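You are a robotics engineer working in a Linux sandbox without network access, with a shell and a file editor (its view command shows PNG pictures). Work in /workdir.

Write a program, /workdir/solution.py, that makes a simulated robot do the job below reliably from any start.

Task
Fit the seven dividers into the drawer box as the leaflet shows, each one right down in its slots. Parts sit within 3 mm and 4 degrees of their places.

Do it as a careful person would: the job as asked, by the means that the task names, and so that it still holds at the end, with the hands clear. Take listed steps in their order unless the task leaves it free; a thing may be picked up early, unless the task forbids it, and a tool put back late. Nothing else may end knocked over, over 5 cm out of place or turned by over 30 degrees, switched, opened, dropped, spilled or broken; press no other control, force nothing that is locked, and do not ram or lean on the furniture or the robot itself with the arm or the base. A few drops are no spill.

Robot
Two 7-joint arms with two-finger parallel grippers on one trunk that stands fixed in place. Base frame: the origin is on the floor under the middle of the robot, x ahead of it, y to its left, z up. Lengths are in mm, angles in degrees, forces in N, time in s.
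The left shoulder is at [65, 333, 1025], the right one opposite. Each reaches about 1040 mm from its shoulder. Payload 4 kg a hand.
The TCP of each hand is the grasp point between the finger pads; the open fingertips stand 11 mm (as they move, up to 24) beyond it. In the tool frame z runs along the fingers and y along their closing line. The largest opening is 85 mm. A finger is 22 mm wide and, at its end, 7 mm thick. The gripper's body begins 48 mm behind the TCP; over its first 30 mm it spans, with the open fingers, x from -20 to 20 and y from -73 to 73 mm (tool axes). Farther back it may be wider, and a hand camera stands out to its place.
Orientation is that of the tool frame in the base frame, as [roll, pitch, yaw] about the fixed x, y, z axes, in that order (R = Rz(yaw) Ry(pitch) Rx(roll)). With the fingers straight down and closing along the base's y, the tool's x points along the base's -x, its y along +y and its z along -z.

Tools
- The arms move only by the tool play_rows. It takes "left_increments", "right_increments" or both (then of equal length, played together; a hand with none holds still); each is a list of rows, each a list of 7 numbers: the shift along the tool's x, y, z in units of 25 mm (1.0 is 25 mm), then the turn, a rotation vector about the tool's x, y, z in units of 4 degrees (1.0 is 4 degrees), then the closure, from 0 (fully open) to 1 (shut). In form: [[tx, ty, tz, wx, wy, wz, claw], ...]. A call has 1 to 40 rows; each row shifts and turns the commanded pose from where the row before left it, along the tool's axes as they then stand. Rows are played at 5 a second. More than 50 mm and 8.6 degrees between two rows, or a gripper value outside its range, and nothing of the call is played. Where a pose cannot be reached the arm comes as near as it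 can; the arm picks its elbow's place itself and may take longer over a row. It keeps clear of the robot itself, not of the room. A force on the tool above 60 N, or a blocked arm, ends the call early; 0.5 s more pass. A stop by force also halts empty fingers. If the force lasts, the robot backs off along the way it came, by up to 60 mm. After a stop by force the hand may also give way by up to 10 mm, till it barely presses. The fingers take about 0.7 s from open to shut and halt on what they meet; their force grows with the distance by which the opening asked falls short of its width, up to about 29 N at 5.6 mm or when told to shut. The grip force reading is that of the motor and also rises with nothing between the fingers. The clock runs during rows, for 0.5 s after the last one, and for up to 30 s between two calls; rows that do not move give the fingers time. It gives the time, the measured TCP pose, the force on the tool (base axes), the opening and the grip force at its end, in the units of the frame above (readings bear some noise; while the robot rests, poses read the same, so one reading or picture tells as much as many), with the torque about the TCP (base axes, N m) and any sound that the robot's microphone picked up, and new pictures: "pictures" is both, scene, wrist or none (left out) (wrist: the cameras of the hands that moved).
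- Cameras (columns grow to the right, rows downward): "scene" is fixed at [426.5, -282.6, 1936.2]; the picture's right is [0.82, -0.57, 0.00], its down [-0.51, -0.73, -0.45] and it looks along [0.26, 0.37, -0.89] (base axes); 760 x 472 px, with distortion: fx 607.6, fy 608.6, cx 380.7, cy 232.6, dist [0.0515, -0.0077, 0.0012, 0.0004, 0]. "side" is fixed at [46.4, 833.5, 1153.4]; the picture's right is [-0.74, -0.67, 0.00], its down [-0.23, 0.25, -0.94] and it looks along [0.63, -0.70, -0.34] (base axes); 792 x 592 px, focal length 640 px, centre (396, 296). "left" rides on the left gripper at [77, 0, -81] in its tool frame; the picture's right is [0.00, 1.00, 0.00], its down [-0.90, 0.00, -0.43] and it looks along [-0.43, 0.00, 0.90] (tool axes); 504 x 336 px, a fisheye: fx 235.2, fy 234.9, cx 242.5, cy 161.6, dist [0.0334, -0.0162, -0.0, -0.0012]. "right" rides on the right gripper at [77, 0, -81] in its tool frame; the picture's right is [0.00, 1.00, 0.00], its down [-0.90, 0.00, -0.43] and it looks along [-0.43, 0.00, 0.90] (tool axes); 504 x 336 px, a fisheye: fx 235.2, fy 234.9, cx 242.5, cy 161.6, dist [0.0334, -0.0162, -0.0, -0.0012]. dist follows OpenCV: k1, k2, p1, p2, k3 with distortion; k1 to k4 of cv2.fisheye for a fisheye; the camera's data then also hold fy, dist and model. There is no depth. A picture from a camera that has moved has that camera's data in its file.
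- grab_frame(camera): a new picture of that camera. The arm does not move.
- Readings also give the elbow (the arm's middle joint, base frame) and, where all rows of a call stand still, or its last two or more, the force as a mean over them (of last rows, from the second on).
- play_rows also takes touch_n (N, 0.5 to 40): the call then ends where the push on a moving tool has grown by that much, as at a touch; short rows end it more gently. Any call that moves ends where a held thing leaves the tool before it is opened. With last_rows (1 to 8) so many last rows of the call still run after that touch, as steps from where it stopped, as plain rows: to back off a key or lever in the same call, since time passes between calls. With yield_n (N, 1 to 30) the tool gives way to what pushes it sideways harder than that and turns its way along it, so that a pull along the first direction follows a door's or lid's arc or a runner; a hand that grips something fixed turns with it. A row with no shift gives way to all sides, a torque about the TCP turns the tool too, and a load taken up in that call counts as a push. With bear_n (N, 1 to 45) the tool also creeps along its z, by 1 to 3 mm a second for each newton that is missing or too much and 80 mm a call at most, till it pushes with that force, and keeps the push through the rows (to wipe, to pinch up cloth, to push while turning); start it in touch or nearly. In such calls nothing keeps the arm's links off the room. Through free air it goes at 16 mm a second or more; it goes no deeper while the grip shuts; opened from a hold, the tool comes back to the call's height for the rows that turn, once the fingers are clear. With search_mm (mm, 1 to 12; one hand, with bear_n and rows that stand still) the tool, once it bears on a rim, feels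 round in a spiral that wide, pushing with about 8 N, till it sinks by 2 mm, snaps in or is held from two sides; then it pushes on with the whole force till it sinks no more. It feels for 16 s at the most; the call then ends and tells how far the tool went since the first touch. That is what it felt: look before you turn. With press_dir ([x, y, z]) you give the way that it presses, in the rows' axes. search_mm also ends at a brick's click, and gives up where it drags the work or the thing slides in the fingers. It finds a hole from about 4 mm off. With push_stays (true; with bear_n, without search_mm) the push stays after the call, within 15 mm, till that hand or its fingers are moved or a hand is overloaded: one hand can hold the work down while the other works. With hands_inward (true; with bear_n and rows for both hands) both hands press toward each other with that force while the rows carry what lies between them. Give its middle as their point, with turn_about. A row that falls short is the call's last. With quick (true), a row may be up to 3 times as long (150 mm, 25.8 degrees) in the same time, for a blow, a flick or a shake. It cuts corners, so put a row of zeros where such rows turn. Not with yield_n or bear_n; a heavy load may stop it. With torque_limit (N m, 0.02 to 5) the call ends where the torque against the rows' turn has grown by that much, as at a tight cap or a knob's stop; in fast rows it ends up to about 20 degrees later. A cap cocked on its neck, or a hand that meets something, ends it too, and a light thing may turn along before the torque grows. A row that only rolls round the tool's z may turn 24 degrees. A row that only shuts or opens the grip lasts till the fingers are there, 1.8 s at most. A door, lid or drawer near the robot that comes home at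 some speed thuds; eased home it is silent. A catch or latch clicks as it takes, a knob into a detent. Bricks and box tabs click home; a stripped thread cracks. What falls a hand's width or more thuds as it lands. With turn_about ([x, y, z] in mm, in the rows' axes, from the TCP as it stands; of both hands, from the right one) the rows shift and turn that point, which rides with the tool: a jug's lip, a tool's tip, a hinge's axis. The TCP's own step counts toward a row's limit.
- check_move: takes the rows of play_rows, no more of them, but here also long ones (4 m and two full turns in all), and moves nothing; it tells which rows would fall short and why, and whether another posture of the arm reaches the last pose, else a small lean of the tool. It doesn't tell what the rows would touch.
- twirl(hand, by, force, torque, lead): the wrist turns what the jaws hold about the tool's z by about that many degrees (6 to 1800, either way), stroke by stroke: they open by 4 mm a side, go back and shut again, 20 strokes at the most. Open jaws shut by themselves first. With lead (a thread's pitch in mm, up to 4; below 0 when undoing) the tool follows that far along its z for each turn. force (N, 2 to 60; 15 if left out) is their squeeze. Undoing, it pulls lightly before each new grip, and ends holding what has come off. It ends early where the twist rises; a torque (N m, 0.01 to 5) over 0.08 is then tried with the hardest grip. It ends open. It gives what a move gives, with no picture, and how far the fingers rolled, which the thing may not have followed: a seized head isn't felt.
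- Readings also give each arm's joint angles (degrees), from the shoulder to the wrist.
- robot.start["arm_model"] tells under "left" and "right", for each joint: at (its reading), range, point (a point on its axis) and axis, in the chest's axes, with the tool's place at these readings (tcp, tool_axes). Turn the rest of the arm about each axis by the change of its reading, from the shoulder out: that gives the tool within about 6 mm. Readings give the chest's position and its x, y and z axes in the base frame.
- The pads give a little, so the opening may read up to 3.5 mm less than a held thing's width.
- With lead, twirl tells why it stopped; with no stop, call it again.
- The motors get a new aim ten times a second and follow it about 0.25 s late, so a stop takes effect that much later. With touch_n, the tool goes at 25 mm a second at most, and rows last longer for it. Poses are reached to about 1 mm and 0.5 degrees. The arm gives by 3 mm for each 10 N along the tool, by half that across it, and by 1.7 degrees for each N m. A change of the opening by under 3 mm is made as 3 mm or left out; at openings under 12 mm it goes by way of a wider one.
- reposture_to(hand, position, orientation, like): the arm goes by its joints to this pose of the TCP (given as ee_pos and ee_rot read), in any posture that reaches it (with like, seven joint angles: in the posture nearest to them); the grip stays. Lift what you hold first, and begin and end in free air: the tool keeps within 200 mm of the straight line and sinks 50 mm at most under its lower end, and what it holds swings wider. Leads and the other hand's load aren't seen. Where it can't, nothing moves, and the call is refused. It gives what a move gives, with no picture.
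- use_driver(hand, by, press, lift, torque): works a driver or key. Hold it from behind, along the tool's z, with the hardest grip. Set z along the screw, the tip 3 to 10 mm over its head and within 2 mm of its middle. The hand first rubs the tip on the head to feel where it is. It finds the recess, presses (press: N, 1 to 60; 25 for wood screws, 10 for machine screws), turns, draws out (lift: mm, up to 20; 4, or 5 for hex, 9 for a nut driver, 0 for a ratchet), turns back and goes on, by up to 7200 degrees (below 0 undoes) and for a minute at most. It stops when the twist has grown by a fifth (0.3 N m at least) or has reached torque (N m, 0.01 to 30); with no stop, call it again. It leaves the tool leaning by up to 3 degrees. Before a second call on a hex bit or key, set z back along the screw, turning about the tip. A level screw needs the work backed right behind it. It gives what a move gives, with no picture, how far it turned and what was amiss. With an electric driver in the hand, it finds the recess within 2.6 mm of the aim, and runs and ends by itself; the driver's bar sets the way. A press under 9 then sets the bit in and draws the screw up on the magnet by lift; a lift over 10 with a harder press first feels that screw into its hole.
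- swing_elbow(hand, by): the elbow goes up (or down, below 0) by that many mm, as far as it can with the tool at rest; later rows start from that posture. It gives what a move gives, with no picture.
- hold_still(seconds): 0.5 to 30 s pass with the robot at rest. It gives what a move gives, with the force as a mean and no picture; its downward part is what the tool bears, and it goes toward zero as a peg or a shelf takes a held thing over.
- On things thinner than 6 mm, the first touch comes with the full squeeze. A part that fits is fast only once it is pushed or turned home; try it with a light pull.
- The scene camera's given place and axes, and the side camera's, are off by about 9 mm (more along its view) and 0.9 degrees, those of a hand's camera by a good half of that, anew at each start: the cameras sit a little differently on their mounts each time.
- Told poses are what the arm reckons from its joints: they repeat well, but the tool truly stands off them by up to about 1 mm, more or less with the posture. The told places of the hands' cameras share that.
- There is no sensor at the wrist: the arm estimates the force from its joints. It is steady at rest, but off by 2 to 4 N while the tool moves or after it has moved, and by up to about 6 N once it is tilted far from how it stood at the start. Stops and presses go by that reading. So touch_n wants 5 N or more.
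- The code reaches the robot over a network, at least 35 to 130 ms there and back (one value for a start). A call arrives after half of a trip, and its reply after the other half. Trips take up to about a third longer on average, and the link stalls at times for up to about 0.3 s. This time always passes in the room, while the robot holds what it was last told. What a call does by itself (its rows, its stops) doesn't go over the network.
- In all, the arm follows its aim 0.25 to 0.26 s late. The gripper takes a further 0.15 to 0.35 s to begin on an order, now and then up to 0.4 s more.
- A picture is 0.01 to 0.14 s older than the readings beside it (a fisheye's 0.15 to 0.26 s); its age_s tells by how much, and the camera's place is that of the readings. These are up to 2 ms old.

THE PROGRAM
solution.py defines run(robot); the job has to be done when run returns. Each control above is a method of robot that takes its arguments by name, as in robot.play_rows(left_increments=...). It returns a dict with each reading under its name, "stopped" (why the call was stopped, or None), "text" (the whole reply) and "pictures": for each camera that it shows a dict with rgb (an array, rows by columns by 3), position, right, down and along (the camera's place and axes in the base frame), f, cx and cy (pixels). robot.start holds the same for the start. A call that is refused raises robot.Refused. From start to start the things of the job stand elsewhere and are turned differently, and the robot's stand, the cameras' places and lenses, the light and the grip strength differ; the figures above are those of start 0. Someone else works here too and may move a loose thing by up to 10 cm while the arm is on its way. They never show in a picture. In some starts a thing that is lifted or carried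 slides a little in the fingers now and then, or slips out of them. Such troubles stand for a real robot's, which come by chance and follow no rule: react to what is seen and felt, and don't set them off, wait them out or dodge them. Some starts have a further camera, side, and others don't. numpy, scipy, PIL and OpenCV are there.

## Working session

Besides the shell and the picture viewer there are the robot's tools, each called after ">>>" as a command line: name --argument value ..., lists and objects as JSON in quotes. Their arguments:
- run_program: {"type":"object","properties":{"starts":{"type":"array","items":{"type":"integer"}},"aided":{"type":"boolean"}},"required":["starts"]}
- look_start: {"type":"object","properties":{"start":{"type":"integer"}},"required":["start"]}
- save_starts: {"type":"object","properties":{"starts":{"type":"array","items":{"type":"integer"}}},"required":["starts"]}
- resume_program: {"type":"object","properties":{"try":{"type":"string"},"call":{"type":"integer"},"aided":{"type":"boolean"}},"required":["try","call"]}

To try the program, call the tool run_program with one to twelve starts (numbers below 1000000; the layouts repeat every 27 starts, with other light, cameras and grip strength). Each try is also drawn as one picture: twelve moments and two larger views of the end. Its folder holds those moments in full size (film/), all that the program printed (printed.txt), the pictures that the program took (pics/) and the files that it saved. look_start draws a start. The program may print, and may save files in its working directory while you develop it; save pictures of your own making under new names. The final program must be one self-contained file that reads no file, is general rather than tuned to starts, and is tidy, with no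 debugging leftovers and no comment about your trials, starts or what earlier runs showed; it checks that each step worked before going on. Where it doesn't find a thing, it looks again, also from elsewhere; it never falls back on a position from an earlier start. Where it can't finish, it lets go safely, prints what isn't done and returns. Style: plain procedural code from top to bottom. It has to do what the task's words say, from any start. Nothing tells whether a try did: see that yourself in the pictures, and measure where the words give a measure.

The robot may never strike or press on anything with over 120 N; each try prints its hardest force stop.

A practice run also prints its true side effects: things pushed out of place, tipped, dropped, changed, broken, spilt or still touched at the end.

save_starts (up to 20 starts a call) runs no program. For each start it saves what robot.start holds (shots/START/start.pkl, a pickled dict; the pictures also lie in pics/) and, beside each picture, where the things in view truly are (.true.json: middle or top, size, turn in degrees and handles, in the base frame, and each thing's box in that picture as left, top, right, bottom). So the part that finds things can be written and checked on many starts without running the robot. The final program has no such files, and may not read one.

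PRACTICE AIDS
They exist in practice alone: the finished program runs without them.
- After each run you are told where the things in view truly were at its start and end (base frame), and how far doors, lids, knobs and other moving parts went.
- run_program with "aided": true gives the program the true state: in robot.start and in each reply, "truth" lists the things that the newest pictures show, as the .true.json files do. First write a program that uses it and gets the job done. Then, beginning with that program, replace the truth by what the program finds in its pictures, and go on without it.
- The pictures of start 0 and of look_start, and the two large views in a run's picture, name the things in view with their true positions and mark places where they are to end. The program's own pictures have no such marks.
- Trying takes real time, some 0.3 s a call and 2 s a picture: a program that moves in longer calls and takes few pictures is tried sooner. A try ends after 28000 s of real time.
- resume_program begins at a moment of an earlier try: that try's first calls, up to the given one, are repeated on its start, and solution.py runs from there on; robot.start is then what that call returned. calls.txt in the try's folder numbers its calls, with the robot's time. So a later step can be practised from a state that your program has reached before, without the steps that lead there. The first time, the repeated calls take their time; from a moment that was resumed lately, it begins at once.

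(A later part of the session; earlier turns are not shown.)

```bash
cd /workdir; mkdir -p v; cat > dump.py <<'E'
import json,pickle,glob,numpy as np,cv2
for i in range(27):
    s=pickle.load(open(f'shots/{i}/start.pkl','rb'))
    th={}
    j=json.load(open(f'shots/{i}/pics/000_scene.true.json'))
    print('==',i,list(s['pictures']),s['left_ee_pos'],s['right_ee_pos'],s['chest position'],s['pictures']['scene']['position'],s['pictures']['scene']['rgb'].shape, s['pictures']['left']['rgb'].shape)
    for t in j['things']:
        print('   ',t['name'],t['centre'],t['size'],t['yaw'],t['foot_top_z'])
ims=[cv2.resize(cv2.imread(f'shots/{i}/pics/000_scene.png'),(640,400)) for i in range(27)]
for k in range(3):
    cv2.imwrite(f'v/sc{k}.png',np.vstack([np.hstack(ims[k*9+r*3:k*9+r*3+3]) for r in range(3)]))
E
python3 dump.py
```

```text
== 0 ['scene', 'right', 'left', 'side'] [443.2, 314.7, 1076.9] [464.8, -579.2, 1038.5] [0.1, -0.0, 1024.7] [ 426.5 -282.6 1936.2] (472, 760, 3) (336, 504, 3)
    drawer box [741.0, 253.0, 760.0] [366.0, 270.0, 80.0] -147.0 [720.0, 800.0]
    dark long divider [730.0, 510.0, 755.0] [309.0, 6.0, 47.0] -6.0 [732.0, 779.0]
    light long divider [734.0, 552.0, 755.0] [309.0, 6.0, 47.0] -6.0 [732.0, 779.0]
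    cross divider [735.0, -33.0, 755.0] [229.0, 6.0, 47.0] 8.0 [732.0, 779.0]
    cross divider [747.0, -116.0, 755.0] [229.0, 6.0, 47.0] 8.0 [732.0, 779.0]
    bridge divider [738.0, 594.0, 755.0] [105.0, 6.0, 47.0] -6.0 [732.0, 779.0]
    dark short divider [753.0, -157.0, 755.0] [84.0, 6.0, 47.0] 8.0 [732.0, 779.0]
    light short divider [741.0, -74.0, 755.0] [99.0, 6.0, 47.0] 8.0 [732.0, 779.0]
== 1 ['scene', 'right', 'left', 'side'] [572.0, 441.4, 989.4] [446.3, -111.5, 1056.7] [-0.0, 0.1, 1025.0] [ 789.2  273.4 1827.1] (472, 760, 3) (336, 504, 3)
    drawer box [710.0, 261.0, 760.0] [366.0, 270.0, 80.0] -93.0 [720.0, 800.0]
    dark long divider [757.0, 505.0, 755.0] [309.0, 6.0, 47.0] 8.0 [732.0, 779.0]
    light long divider [751.0, 547.0, 755.0] [309.0, 6.0, 47.0] 8.0 [732.0, 779.0]
    cross divider [708.0, -6.0, 755.0] [229.0, 6.0, 47.0] -5.0 [732.0, 779.0]
    cross divider [701.0, -90.0, 755.0] [229.0, 6.0, 47.0] -5.0 [732.0, 779.0]
    bridge divider [745.0, 588.0, 755.0] [105.0, 6.0, 47.0] 8.0 [732.0, 779.0]
    dark short divider [698.0, -131.0, 755.0] [84.0, 6.0, 47.0] -5.0 [732.0, 779.0]
    light short divider [705.0, -48.0, 755.0] [99.0, 6.0, 47.0] -5.0 [732.0, 779.0]
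    narrow divider holder [751.0, 547.0, 733.0] [126.0, 120.0, 26.0] -82.0 [720.0, 746.0]
    wide divider holder [703.0, -69.0, 733.0] [168.0, 120.0, 26.0] -95.0 [720.0, 746.0]
== 2 ['scene', 'right', 'left', 'side'] [484.0, 331.6, 1083.5] [464.5, -580.3, 1085.1] [0.1, -0.1, 1024.9] [ 521.3 -137.8 1999.8] (472, 760, 3) (336, 504, 3)
    drawer box [757.0, 239.0, 760.0] [366.0, 270.0, 80.0] -79.0 [720.0, 800.0]
    dark long divider [751.0, 508.0, 755.0] [309.0, 6.0, 47.0] 15.0 [732.0, 779.0]
    light long divider [740.0, 549.0, 755.0] [309.0, 6.0, 47.0] 15.0 [732.0, 779.0]
    cross divider [679.0, -20.0, 755.0] [229.0, 6.0, 47.0] -7.0 [732.0, 779.0]
    cross divider [669.0, -103.0, 755.0] [229.0, 6.0, 47.0] -7.0 [732.0, 779.0]
    bridge divider [730.0, 589.0, 755.0] [105.0, 6.0, 47.0] 15.0 [732.0, 779.0]
    dark short divider [664.0, -145.0, 755.0] [84.0, 6.0, 47.0] -7.0 [732.0, 779.0]
    light short divider [674.0, -61.0, 755.0] [99.0, 6.0, 47.0] -7.0 [732.0, 779.0]
== 3 ['scene', 'right', 'left', 'side'] [338.7, 716.0, 1009.2] [531.8, -111.5, 993.9] [-0.0, 0.1, 1024.8] [ 492.4  200.8 1916.4] (472, 760, 3) (336, 504, 3)
    drawer box [742.0, 245.0, 760.0] [366.0, 270.0, 80.0] -75.0 [720.0, 800.0]
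    dark long divider [746.0, 499.0, 755.0] [309.0, 6.0, 47.0] -3.0 [732.0, 779.0]
    light long divider [749.0, 541.0, 755.0] [309.0, 6.0, 47.0] -3.0 [732.0, 779.0]
    cross divider [695.0, -28.0, 755.0] [229.0, 6.0, 47.0] -5.0 [732.0, 779.0]
    cross divider [687.0, -112.0, 755.0] [229.0, 6.0, 47.0] -5.0 [732.0, 779.0]
    bridge divider [751.0, 582.0, 755.0] [105.0, 6.0, 47.0] -3.0 [732.0, 779.0]
    dark short divider [683.0, -153.0, 755.0] [84.0, 6.0, 47.0] -5.0 [732.0, 779.0]
    light short divider [691.0, -70.0, 755.0] [99.0, 6.0, 47.0] -5.0 [732.0, 779.0]
    wide divider holder [689.0, -91.0, 733.0] [168.0, 120.0, 26.0] -95.0 [720.0, 746.0]
== 4 ['scene', 'right', 'left', 'side'] [545.9, 446.8, 1001.3] [521.3, -151.9, 984.9] [0.1, 0.0, 1024.9] [ 508.8  139.  1781. ] (472, 760, 3) (336, 504, 3)
    drawer box [780.0, 249.0, 760.0] [366.0, 270.0, 80.0] -101.0 [720.0, 800.0]
    dark long divider [720.0, 497.0, 755.0] [309.0, 6.0, 47.0] -6.0 [732.0, 779.0]
    light long divider [725.0, 539.0, 755.0] [309.0, 6.0, 47.0] -6.0 [732.0, 779.0]
    cross divider [658.0, -3.0, 755.0] [229.0, 6.0, 47.0] 3.0 [732.0, 779.0]
    cross divider [663.0, -87.0, 755.0] [229.0, 6.0, 47.0] 3.0 [732.0, 779.0]
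    bridge divider [729.0, 581.0, 755.0] [105.0, 6.0, 47.0] -6.0 [732.0, 779.0]
    dark short divider [665.0, -128.0, 755.0] [84.0, 6.0, 47.0] 3.0 [732.0, 779.0]
    light short divider [661.0, -45.0, 755.0] [99.0, 6.0, 47.0] 3.0 [732.0, 779.0]
    wide divider holder [662.0, -66.0, 733.0] [168.0, 120.0, 26.0] -87.0 [720.0, 746.0]
    narrow divider holder [725.0, 539.0, 733.0] [126.0, 120.0, 26.0] -96.0 [720.0, 746.0]
== 5 ['scene', 'right', 'left', 'side'] [333.6, 714.2, 1043.0] [459.5, -583.8, 1051.1] [0.1, 0.1, 1024.9] [ 339.8 -114.4 2047. ] (472, 760, 3) (336, 504, 3)
    drawer box [728.0, 232.0, 760.0] [366.0, 270.0, 80.0] -97.0 [720.0, 800.0]
    dark long divider [754.0, 526.0, 755.0] [309.0, 6.0, 47.0] 20.0 [732.0, 779.0]
    light long divider [740.0, 565.0, 755.0] [309.0, 6.0, 47.0] 20.0 [732.0, 779.0]
    cross divider [713.0, -33.0, 755.0] [229.0, 6.0, 47.0] 3.0 [732.0, 779.0]
    cross divider [718.0, -117.0, 755.0] [229.0, 6.0, 47.0] 3.0 [732.0, 779.0]
    bridge divider [726.0, 605.0, 755.0] [105.0, 6.0, 47.0] 20.0 [732.0, 779.0]
    dark short divider [721.0, -159.0, 755.0] [84.0, 6.0, 47.0] 3.0 [732.0, 779.0]
    light short divider [716.0, -75.0, 755.0] [99.0, 6.0, 47.0] 3.0 [732.0, 779.0]
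== 6 ['scene', 'right', 'left', 'side'] [479.1, 403.8, 1084.1] [527.2, -130.2, 1027.2] [0.0, -0.1, 1024.7] [ 605.   203.9 1842.8] (472, 760, 3) (336, 504, 3)
    drawer box [797.0, 228.0, 760.0] [366.0, 270.0, 80.0] -173.0 [720.0, 800.0]
    dark long divider [753.0, 519.0, 755.0] [309.0, 6.0, 47.0] 1.0 [732.0, 779.0]
    light long divider [752.0, 561.0, 755.0] [309.0, 6.0, 47.0] 1.0 [732.0, 779.0]
    cross divider [698.0, 6.0, 755.0] [229.0, 6.0, 47.0] -3.0 [732.0, 779.0]
    cross divider [694.0, -78.0, 755.0] [229.0, 6.0, 47.0] -3.0 [732.0, 779.0]
    bridge divider [752.0, 603.0, 755.0] [105.0, 6.0, 47.0] 1.0 [732.0, 779.0]
    dark short divider [692.0, -120.0, 755.0] [84.0, 6.0, 47.0] -3.0 [732.0, 779.0]
    light short divider [696.0, -36.0, 755.0] [99.0, 6.0, 47.0] -3.0 [732.0, 779.0]
    wide divider holder [695.0, -57.0, 733.0] [168.0, 120.0, 26.0] -93.0 [720.0, 746.0]
== 7 ['scene', 'right', 'left', 'side'] [339.8, 713.9, 986.4] [530.7, -118.0, 996.6] [-0.1, -0.0, 1024.8] [ 501.   267.3 1901. ] (472, 760, 3) (336, 504, 3)
    drawer box [739.0, 239.0, 760.0] [366.0, 270.0, 80.0] -85.0 [720.0, 800.0]
    dark long divider [714.0, 491.0, 755.0] [309.0, 6.0, 47.0] -4.0 [732.0, 779.0]
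    light long divider [717.0, 533.0, 755.0] [309.0, 6.0, 47.0] -4.0 [732.0, 779.0]
    cross divider [716.0, -24.0, 755.0] [229.0, 6.0, 47.0] 4.0 [732.0, 779.0]
    cross divider [722.0, -108.0, 755.0] [229.0, 6.0, 47.0] 4.0 [732.0, 779.0]
    bridge divider [719.0, 575.0, 755.0] [105.0, 6.0, 47.0] -4.0 [732.0, 779.0]
    dark short divider [725.0, -150.0, 755.0] [84.0, 6.0, 47.0] 4.0 [732.0, 779.0]
    light short divider [719.0, -66.0, 755.0] [99.0, 6.0, 47.0] 4.0 [732.0, 779.0]
    wide divider holder [720.0, -87.0, 733.0] [168.0, 120.0, 26.0] -86.0 [720.0, 746.0]
== 8 ['scene', 'right', 'left', 'side'] [428.5, 334.7, 1085.1] [523.0, -147.1, 1005.7] [0.1, -0.1, 1024.9] [ 434.   278.4 1804.1] (472, 760, 3) (336, 504, 3)
    drawer box [751.0, 262.0, 760.0] [366.0, 270.0, 80.0] -101.0 [720.0, 800.0]
    dark long divider [737.0, 515.0, 755.0] [309.0, 6.0, 47.0] 8.0 [732.0, 779.0]
    light long divider [731.0, 557.0, 755.0] [309.0, 6.0, 47.0] 8.0 [732.0, 779.0]
    cross divider [708.0, -7.0, 755.0] [229.0, 6.0, 47.0] 1.0 [732.0, 779.0]
    cross divider [710.0, -91.0, 755.0] [229.0, 6.0, 47.0] 1.0 [732.0, 779.0]
    bridge divider [725.0, 598.0, 755.0] [105.0, 6.0, 47.0] 8.0 [732.0, 779.0]
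    dark short divider [710.0, -133.0, 755.0] [84.0, 6.0, 47.0] 1.0 [732.0, 779.0]
    light short divider [709.0, -49.0, 755.0] [99.0, 6.0, 47.0] 1.0 [732.0, 779.0]
    wide divider holder [709.0, -70.0, 733.0] [168.0, 120.0, 26.0] -89.0 [720.0, 746.0]
== 9 ['scene', 'right', 'left', 'side'] [489.3, 371.4, 1043.1] [449.7, -96.6, 1055.5] [-0.0, -0.1, 1024.9] [ 770.9  290.5 1831.1] (472, 760, 3) (336, 504, 3)
    drawer box [720.0, 237.0, 760.0] [366.0, 270.0, 80.0] -97.0 [720.0, 800.0]
    dark long divider [737.0, 503.0, 755.0] [309.0, 6.0, 47.0] -1.0 [732.0, 779.0]
    light long divider [738.0, 545.0, 755.0] [309.0, 6.0, 47.0] -1.0 [732.0, 779.0]
    cross divider [740.0, -31.0, 755.0] [229.0, 6.0, 47.0] -10.0 [732.0, 779.0]
    cross divider [726.0, -114.0, 755.0] [229.0, 6.0, 47.0] -10.0 [732.0, 779.0]
    bridge divider [738.0, 587.0, 755.0] [105.0, 6.0, 47.0] -1.0 [732.0, 779.0]
    dark short divider [719.0, -155.0, 755.0] [84.0, 6.0, 47.0] -10.0 [732.0, 779.0]
    light short divider [733.0, -72.0, 755.0] [99.0, 6.0, 47.0] -10.0 [732.0, 779.0]
    wide divider holder [730.0, -93.0, 733.0] [168.0, 120.0, 26.0] -100.0 [720.0, 746.0]
    narrow divider holder [738.0, 545.0, 733.0] [126.0, 120.0, 26.0] -91.0 [720.0, 746.0]
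== 10 ['scene', 'right', 'left', 'side'] [486.6, 420.3, 1043.2] [451.3, -88.3, 1066.5] [0.1, -0.1, 1024.7] [ 518.5  469.1 1750.6] (472, 760, 3) (336, 504, 3)
    drawer box [685.0, 261.0, 760.0] [366.0, 270.0, 80.0] -91.0 [720.0, 800.0]
    dark long divider [714.0, 514.0, 755.0] [309.0, 6.0, 47.0] 1.0 [732.0, 779.0]
    light long divider [714.0, 556.0, 755.0] [309.0, 6.0, 47.0] 1.0 [732.0, 779.0]
    cross divider [679.0, 0.0, 755.0] [229.0, 6.0, 47.0] 18.0 [732.0, 779.0]
    cross divider [704.0, -80.0, 755.0] [229.0, 6.0, 47.0] 18.0 [732.0, 779.0]
    bridge divider [713.0, 598.0, 755.0] [105.0, 6.0, 47.0] 1.0 [732.0, 779.0]
    dark short divider [717.0, -120.0, 755.0] [84.0, 6.0, 47.0] 18.0 [732.0, 779.0]
    light short divider [691.0, -40.0, 755.0] [99.0, 6.0, 47.0] 18.0 [732.0, 779.0]
    narrow divider holder [714.0, 556.0, 733.0] [126.0, 120.0, 26.0] -89.0 [720.0, 746.0]
    wide divider holder [698.0, -60.0, 733.0] [168.0, 120.0, 26.0] -72.0 [720.0, 746.0]
== 11 ['scene', 'right', 'left', 'side'] [507.5, 368.7, 1035.0] [537.4, -80.7, 990.0] [0.1, -0.1, 1024.9] [ 592.9  308.6 1797.1] (472, 760, 3) (336, 504, 3)
    drawer box [749.0, 229.0, 760.0] [366.0, 270.0, 80.0] 170.0 [720.0, 800.0]
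    dark long divider [748.0, 520.0, 755.0] [309.0, 6.0, 47.0] 3.0 [732.0, 779.0]
    light long divider [746.0, 562.0, 755.0] [309.0, 6.0, 47.0] 3.0 [732.0, 779.0]
    cross divider [753.0, -8.0, 755.0] [229.0, 6.0, 47.0] -27.0 [732.0, 779.0]
    cross divider [715.0, -83.0, 755.0] [229.0, 6.0, 47.0] -27.0 [732.0, 779.0]
    bridge divider [744.0, 604.0, 755.0] [105.0, 6.0, 47.0] 3.0 [732.0, 779.0]
    dark short divider [696.0, -120.0, 755.0] [84.0, 6.0, 47.0] -27.0 [732.0, 779.0]
    light short divider [734.0, -45.0, 755.0] [99.0, 6.0, 47.0] -27.0 [732.0, 779.0]
    wide divider holder [725.0, -64.0, 733.0] [168.0, 120.0, 26.0] -117.0 [720.0, 746.0]
    narrow divider holder [746.0, 562.0, 733.0] [126.0, 120.0, 26.0] -87.0 [720.0, 746.0]
== 12 ['scene', 'right', 'left', 'side'] [525.5, 313.9, 982.2] [439.4, -135.5, 1049.3] [-0.0, 0.0, 1024.8] [ 810.1  219.6 1850.4] (472, 760, 3) (336, 504, 3)
    drawer box [726.0, 222.0, 760.0] [366.0, 270.0, 80.0] -83.0 [720.0, 800.0]
    dark long divider [763.0, 520.0, 755.0] [309.0, 6.0, 47.0] 13.0 [732.0, 779.0]
    light long divider [753.0, 561.0, 755.0] [309.0, 6.0, 47.0] 13.0 [732.0, 779.0]
    cross divider [684.0, -22.0, 755.0] [229.0, 6.0, 47.0] -8.0 [732.0, 779.0]
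    cross divider [673.0, -106.0, 755.0] [229.0, 6.0, 47.0] -8.0 [732.0, 779.0]
    bridge divider [743.0, 601.0, 755.0] [105.0, 6.0, 47.0] 13.0 [732.0, 779.0]
    dark short divider [667.0, -147.0, 755.0] [84.0, 6.0, 47.0] -8.0 [732.0, 779.0]
    light short divider [678.0, -64.0, 755.0] [99.0, 6.0, 47.0] -8.0 [732.0, 779.0]
    wide divider holder [675.0, -85.0, 733.0] [168.0, 120.0, 26.0] -98.0 [720.0, 746.0]
    narrow divider holder [753.0, 561.0, 733.0] [126.0, 120.0, 26.0] -77.0 [720.0, 746.0]
== 13 ['scene', 'right', 'left', 'side'] [454.4, 298.2, 1064.2] [443.1, -121.7, 1080.2] [0.0, -0.1, 1024.8] [ 740.6   77.  1828.7] (472, 760, 3) (336, 504, 3)
    drawer box [765.0, 212.0, 760.0] [366.0, 270.0, 80.0] -166.0 [720.0, 800.0]
    dark long divider [709.0, 501.0, 755.0] [309.0, 6.0, 47.0] -12.0 [732.0, 779.0]
    light long divider [718.0, 543.0, 755.0] [309.0, 6.0, 47.0] -12.0 [732.0, 779.0]
    cross divider [749.0, -28.0, 755.0] [229.0, 6.0, 47.0] -19.0 [732.0, 779.0]
    cross divider [722.0, -107.0, 755.0] [229.0, 6.0, 47.0] -19.0 [732.0, 779.0]
    bridge divider [727.0, 584.0, 755.0] [105.0, 6.0, 47.0] -12.0 [732.0, 779.0]
    dark short divider [708.0, -147.0, 755.0] [84.0, 6.0, 47.0] -19.0 [732.0, 779.0]
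    light short divider [736.0, -67.0, 755.0] [99.0, 6.0, 47.0] -19.0 [732.0, 779.0]
== 14 ['scene', 'right', 'left', 'side'] [438.9, 320.7, 1084.3] [526.4, -134.3, 1029.4] [0.1, -0.1, 1024.8] [ 535.7   38.2 1860.9] (472, 760, 3) (336, 504, 3)
    drawer box [759.0, 245.0, 760.0] [366.0, 270.0, 80.0] -111.0 [720.0, 800.0]
    dark long divider [760.0, 519.0, 755.0] [309.0, 6.0, 47.0] 13.0 [732.0, 779.0]
    light long divider [750.0, 560.0, 755.0] [309.0, 6.0, 47.0] 13.0 [732.0, 779.0]
    cross divider [675.0, -35.0, 755.0] [229.0, 6.0, 47.0] -4.0 [732.0, 779.0]
    cross divider [669.0, -118.0, 755.0] [229.0, 6.0, 47.0] -4.0 [732.0, 779.0]
    bridge divider [740.0, 601.0, 755.0] [105.0, 6.0, 47.0] 13.0 [732.0, 779.0]
    dark short divider [666.0, -160.0, 755.0] [84.0, 6.0, 47.0] -4.0 [732.0, 779.0]
    light short divider [672.0, -77.0, 755.0] [99.0, 6.0, 47.0] -4.0 [732.0, 779.0]
    wide divider holder [671.0, -97.0, 733.0] [168.0, 120.0, 26.0] -94.0 [720.0, 746.0]
== 15 ['scene', 'right', 'left', 'side'] [335.6, 717.2, 1012.5] [520.8, -154.3, 994.5] [0.1, 0.0, 1024.8] [ 319.2  214.9 1857.1] (472, 760, 3) (336, 504, 3)
    drawer box [738.0, 246.0, 760.0] [366.0, 270.0, 80.0] -81.0 [720.0, 800.0]
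    dark long divider [724.0, 531.0, 755.0] [309.0, 6.0, 47.0] -5.0 [732.0, 779.0]
    light long divider [727.0, 573.0, 755.0] [309.0, 6.0, 47.0] -5.0 [732.0, 779.0]
    cross divider [719.0, -25.0, 755.0] [229.0, 6.0, 47.0] 9.0 [732.0, 779.0]
    cross divider [732.0, -108.0, 755.0] [229.0, 6.0, 47.0] 9.0 [732.0, 779.0]
    bridge divider [731.0, 615.0, 755.0] [105.0, 6.0, 47.0] -5.0 [732.0, 779.0]
    dark short divider [738.0, -149.0, 755.0] [84.0, 6.0, 47.0] 9.0 [732.0, 779.0]
    light short divider [725.0, -66.0, 755.0] [99.0, 6.0, 47.0] 9.0 [732.0, 779.0]
    wide divider holder [728.0, -87.0, 733.0] [168.0, 120.0, 26.0] -81.0 [720.0, 746.0]
== 16 ['scene', 'right', 'left', 'side'] [523.3, 407.8, 1041.1] [444.6, -116.1, 1081.1] [-0.2, 0.2, 1024.8] [ 505.7   37.1 1784. ] (472, 760, 3) (336, 504, 3)
    drawer box [735.0, 207.0, 760.0] [366.0, 270.0, 80.0] -167.0 [720.0, 800.0]
    dark long divider [719.0, 502.0, 755.0] [309.0, 6.0, 47.0] -11.0 [732.0, 779.0]
    light long divider [726.0, 543.0, 755.0] [309.0, 6.0, 47.0] -11.0 [732.0, 779.0]
    cross divider [723.0, -29.0, 755.0] [229.0, 6.0, 47.0] -8.0 [732.0, 779.0]
    cross divider [712.0, -112.0, 755.0] [229.0, 6.0, 47.0] -8.0 [732.0, 779.0]
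    bridge divider [734.0, 584.0, 755.0] [105.0, 6.0, 47.0] -11.0 [732.0, 779.0]
    dark short divider [706.0, -154.0, 755.0] [84.0, 6.0, 47.0] -8.0 [732.0, 779.0]
    light short divider [718.0, -71.0, 755.0] [99.0, 6.0, 47.0] -8.0 [732.0, 779.0]
    narrow divider holder [726.0, 543.0, 733.0] [126.0, 120.0, 26.0] -101.0 [720.0, 746.0]
    wide divider holder [715.0, -91.0, 733.0] [168.0, 120.0, 26.0] -98.0 [720.0, 746.0]
== 17 ['scene', 'right', 'left', 'side'] [322.1, 726.2, 1040.2] [474.1, -563.1, 1061.2] [-0.1, -0.0, 1024.7] [ 424.9 -309.2 2008.7] (472, 760, 3) (336, 504, 3)
    drawer box [729.0, 218.0, 760.0] [366.0, 270.0, 80.0] 0.0 [720.0, 800.0]
    dark long divider [722.0, 555.0, 755.0] [309.0, 6.0, 47.0] -14.0 [732.0, 779.0]
    light long divider [732.0, 596.0, 755.0] [309.0, 6.0, 47.0] -14.0 [732.0, 779.0]
    cross divider [717.0, 33.0, 755.0] [229.0, 6.0, 47.0] -12.0 [732.0, 779.0]
    cross divider [699.0, -49.0, 755.0] [229.0, 6.0, 47.0] -12.0 [732.0, 779.0]
    bridge divider [743.0, 637.0, 755.0] [105.0, 6.0, 47.0] -14.0 [732.0, 779.0]
    dark short divider [691.0, -90.0, 755.0] [84.0, 6.0, 47.0] -12.0 [732.0, 779.0]
    light short divider [708.0, -8.0, 755.0] [99.0, 6.0, 47.0] -12.0 [732.0, 779.0]
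== 18 ['scene', 'right', 'left', 'side'] [421.2, 345.0, 1072.8] [461.3, -582.7, 1025.7] [0.1, 0.1, 1024.8] [ 412.1  123.  1954.6] (472, 760, 3) (336, 504, 3)
    drawer box [716.0, 229.0, 760.0] [366.0, 270.0, 80.0] -89.0 [720.0, 800.0]
    dark long divider [745.0, 494.0, 755.0] [309.0, 6.0, 47.0] -4.0 [732.0, 779.0]
    light long divider [748.0, 536.0, 755.0] [309.0, 6.0, 47.0] -4.0 [732.0, 779.0]
    cross divider [751.0, -15.0, 755.0] [229.0, 6.0, 47.0] -18.0 [732.0, 779.0]
    cross divider [725.0, -95.0, 755.0] [229.0, 6.0, 47.0] -18.0 [732.0, 779.0]
    bridge divider [751.0, 578.0, 755.0] [105.0, 6.0, 47.0] -4.0 [732.0, 779.0]
    dark short divider [712.0, -135.0, 755.0] [84.0, 6.0, 47.0] -18.0 [732.0, 779.0]
    light short divider [738.0, -55.0, 755.0] [99.0, 6.0, 47.0] -18.0 [732.0, 779.0]
== 19 ['scene', 'right', 'left', 'side'] [515.1, 355.6, 996.5] [448.1, -101.2, 1037.6] [0.0, -0.2, 1024.8] [ 444.   354.6 1758. ] (472, 760, 3) (336, 504, 3)
    drawer box [714.0, 195.0, 760.0] [366.0, 270.0, 80.0] 179.0 [720.0, 800.0]
    dark long divider [712.0, 499.0, 755.0] [309.0, 6.0, 47.0] -1.0 [732.0, 779.0]
    light long divider [713.0, 541.0, 755.0] [309.0, 6.0, 47.0] -1.0 [732.0, 779.0]
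    cross divider [704.0, -1.0, 755.0] [229.0, 6.0, 47.0] 18.0 [732.0, 779.0]
    cross divider [731.0, -81.0, 755.0] [229.0, 6.0, 47.0] 18.0 [732.0, 779.0]
    bridge divider [714.0, 583.0, 755.0] [105.0, 6.0, 47.0] -1.0 [732.0, 779.0]
    dark short divider [744.0, -121.0, 755.0] [84.0, 6.0, 47.0] 18.0 [732.0, 779.0]
    light short divider [718.0, -41.0, 755.0] [99.0, 6.0, 47.0] 18.0 [732.0, 779.0]
    narrow divider holder [713.0, 541.0, 733.0] [126.0, 120.0, 26.0] -91.0 [720.0, 746.0]
    wide divider holder [724.0, -61.0, 733.0] [168.0, 120.0, 26.0] -72.0 [720.0, 746.0]
== 20 ['scene', 'right', 'left', 'side'] [502.4, 375.2, 1039.7] [461.3, -584.1, 1036.8] [-0.1, 0.0, 1025.0] [ 467.2 -211.4 1968. ] (472, 760, 3) (336, 504, 3)
    drawer box [780.0, 225.0, 760.0] [366.0, 270.0, 80.0] 161.0 [720.0, 800.0]
    dark long divider [738.0, 495.0, 755.0] [309.0, 6.0, 47.0] -9.0 [732.0, 779.0]
    light long divider [744.0, 536.0, 755.0] [309.0, 6.0, 47.0] -9.0 [732.0, 779.0]
    cross divider [748.0, -35.0, 755.0] [229.0, 6.0, 47.0] 1.0 [732.0, 779.0]
    cross divider [749.0, -119.0, 755.0] [229.0, 6.0, 47.0] 1.0 [732.0, 779.0]
    bridge divider [751.0, 578.0, 755.0] [105.0, 6.0, 47.0] -9.0 [732.0, 779.0]
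    dark short divider [749.0, -161.0, 755.0] [84.0, 6.0, 47.0] 1.0 [732.0, 779.0]
    light short divider [748.0, -77.0, 755.0] [99.0, 6.0, 47.0] 1.0 [732.0, 779.0]
    narrow divider holder [744.0, 536.0, 733.0] [126.0, 120.0, 26.0] -99.0 [720.0, 746.0]
== 21 ['scene', 'right', 'left', 'side'] [464.1, 283.7, 1056.0] [536.4, -87.2, 986.9] [-0.1, 0.1, 1024.7] [ 537.6  196.6 1815.9] (472, 760, 3) (336, 504, 3)
    drawer box [768.0, 242.0, 760.0] [366.0, 270.0, 80.0] -101.0 [720.0, 800.0]
    dark long divider [740.0, 525.0, 755.0] [309.0, 6.0, 47.0] 12.0 [732.0, 779.0]
    light long divider [731.0, 566.0, 755.0] [309.0, 6.0, 47.0] 12.0 [732.0, 779.0]
    cross divider [699.0, -35.0, 755.0] [229.0, 6.0, 47.0] -21.0 [732.0, 779.0]
    cross divider [669.0, -113.0, 755.0] [229.0, 6.0, 47.0] -21.0 [732.0, 779.0]
    bridge divider [722.0, 607.0, 755.0] [105.0, 6.0, 47.0] 12.0 [732.0, 779.0]
    dark short divider [654.0, -153.0, 755.0] [84.0, 6.0, 47.0] -21.0 [732.0, 779.0]
    light short divider [684.0, -74.0, 755.0] [99.0, 6.0, 47.0] -21.0 [732.0, 779.0]
    wide divider holder [676.0, -94.0, 733.0] [168.0, 120.0, 26.0] -111.0 [720.0, 746.0]
== 22 ['scene', 'right', 'left', 'side'] [476.5, 407.7, 1080.4] [528.1, -126.2, 1012.2] [0.0, 0.1, 1024.9] [ 596.5  569.9 1744.9] (472, 760, 3) (336, 504, 3)
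    drawer box [699.0, 262.0, 760.0] [366.0, 270.0, 80.0] -87.0 [720.0, 800.0]
    dark long divider [720.0, 506.0, 755.0] [309.0, 6.0, 47.0] -12.0 [732.0, 779.0]
    light long divider [729.0, 547.0, 755.0] [309.0, 6.0, 47.0] -12.0 [732.0, 779.0]
    cross divider [706.0, -21.0, 755.0] [229.0, 6.0, 47.0] -8.0 [732.0, 779.0]
    cross divider [694.0, -104.0, 755.0] [229.0, 6.0, 47.0] -8.0 [732.0, 779.0]
    bridge divider [738.0, 588.0, 755.0] [105.0, 6.0, 47.0] -12.0 [732.0, 779.0]
    dark short divider [688.0, -146.0, 755.0] [84.0, 6.0, 47.0] -8.0 [732.0, 779.0]
    light short divider [700.0, -63.0, 755.0] [99.0, 6.0, 47.0] -8.0 [732.0, 779.0]
    wide divider holder [697.0, -84.0, 733.0] [168.0, 120.0, 26.0] -98.0 [720.0, 746.0]
== 23 ['scene', 'right', 'left', 'side'] [481.5, 401.7, 1051.2] [525.3, -137.7, 1031.2] [-0.2, 0.0, 1024.8] [ 524.5  186.4 1821.7] (472, 760, 3) (336, 504, 3)
    drawer box [698.0, 226.0, 760.0] [366.0, 270.0, 80.0] -98.0 [720.0, 800.0]
    dark long divider [718.0, 518.0, 755.0] [309.0, 6.0, 47.0] 1.0 [732.0, 779.0]
    light long divider [718.0, 560.0, 755.0] [309.0, 6.0, 47.0] 1.0 [732.0, 779.0]
    cross divider [743.0, -19.0, 755.0] [229.0, 6.0, 47.0] -1.0 [732.0, 779.0]
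    cross divider [742.0, -103.0, 755.0] [229.0, 6.0, 47.0] -1.0 [732.0, 779.0]
    bridge divider [717.0, 602.0, 755.0] [105.0, 6.0, 47.0] 1.0 [732.0, 779.0]
    dark short divider [741.0, -145.0, 755.0] [84.0, 6.0, 47.0] -1.0 [732.0, 779.0]
    light short divider [742.0, -61.0, 755.0] [99.0, 6.0, 47.0] -1.0 [732.0, 779.0]
    wide divider holder [742.0, -82.0, 733.0] [168.0, 120.0, 26.0] -91.0 [720.0, 746.0]
    narrow divider holder [718.0, 560.0, 733.0] [126.0, 120.0, 26.0] -89.0 [720.0, 746.0]
== 24 ['scene', 'right', 'left', 'side'] [258.9, 612.3, 1081.3] [532.2, -110.4, 1026.2] [-0.1, -0.0, 1024.8] [ 438.8  549.  1852.8] (472, 760, 3) (336, 504, 3)
    drawer box [742.0, 259.0, 760.0] [366.0, 270.0, 80.0] -82.0 [720.0, 800.0]
    dark long divider [739.0, 518.0, 755.0] [309.0, 6.0, 47.0] 5.0 [732.0, 779.0]
    light long divider [735.0, 560.0, 755.0] [309.0, 6.0, 47.0] 5.0 [732.0, 779.0]
    cross divider [693.0, 0.0, 755.0] [229.0, 6.0, 47.0] 1.0 [732.0, 779.0]
    cross divider [694.0, -84.0, 755.0] [229.0, 6.0, 47.0] 1.0 [732.0, 779.0]
    bridge divider [731.0, 602.0, 755.0] [105.0, 6.0, 47.0] 5.0 [732.0, 779.0]
    dark short divider [695.0, -126.0, 755.0] [84.0, 6.0, 47.0] 1.0 [732.0, 779.0]
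    light short divider [694.0, -42.0, 755.0] [99.0, 6.0, 47.0] 1.0 [732.0, 779.0]
    wide divider holder [694.0, -63.0, 733.0] [168.0, 120.0, 26.0] -89.0 [720.0, 746.0]
== 25 ['scene', 'right', 'left', 'side'] [243.1, 622.3, 1061.8] [457.1, -50.6, 1014.0] [-0.1, -0.1, 1024.8] [ 356.6  306.8 1896.7] (472, 760, 3) (336, 504, 3)
    drawer box [678.0, 234.0, 760.0] [366.0, 270.0, 80.0] 90.0 [720.0, 800.0]
    dark long divider [740.0, 532.0, 755.0] [309.0, 6.0, 47.0] -10.0 [732.0, 779.0]
    light long divider [748.0, 574.0, 755.0] [309.0, 6.0, 47.0] -10.0 [732.0, 779.0]
    cross divider [684.0, -10.0, 755.0] [229.0, 6.0, 47.0] -9.0 [732.0, 779.0]
    cross divider [672.0, -93.0, 755.0] [229.0, 6.0, 47.0] -9.0 [732.0, 779.0]
    bridge divider [755.0, 615.0, 755.0] [105.0, 6.0, 47.0] -10.0 [732.0, 779.0]
    dark short divider [665.0, -134.0, 755.0] [84.0, 6.0, 47.0] -9.0 [732.0, 779.0]
    light short divider [678.0, -51.0, 755.0] [99.0, 6.0, 47.0] -9.0 [732.0, 779.0]
    wide divider holder [675.0, -72.0, 733.0] [168.0, 120.0, 26.0] -99.0 [720.0, 746.0]
== 26 ['scene', 'right', 'left', 'side'] [549.6, 452.4, 997.0] [534.9, -93.0, 1014.9] [-0.2, -0.1, 1024.8] [ 523.2  314.7 1831.3] (472, 760, 3) (336, 504, 3)
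    drawer box [764.0, 230.0, 760.0] [366.0, 270.0, 80.0] -176.0 [720.0, 800.0]
    dark long divider [726.0, 516.0, 755.0] [309.0, 6.0, 47.0] 0.0 [732.0, 779.0]
    light long divider [726.0, 558.0, 755.0] [309.0, 6.0, 47.0] 0.0 [732.0, 779.0]
    cross divider [656.0, 2.0, 755.0] [229.0, 6.0, 47.0] -2.0 [732.0, 779.0]
    cross divider [654.0, -82.0, 755.0] [229.0, 6.0, 47.0] -2.0 [732.0, 779.0]
    bridge divider [726.0, 600.0, 755.0] [105.0, 6.0, 47.0] 0.0 [732.0, 779.0]
    dark short divider [652.0, -124.0, 755.0] [84.0, 6.0, 47.0] -2.0 [732.0, 779.0]
    light short divider [655.0, -40.0, 755.0] [99.0, 6.0, 47.0] -2.0 [732.0, 779.0]
    wide divider holder [654.0, -61.0, 733.0] [168.0, 120.0, 26.0] -92.0 [720.0, 746.0]
    narrow divider holder [726.0, 558.0, 733.0] [126.0, 120.0, 26.0] -90.0 [720.0, 746.0]
```

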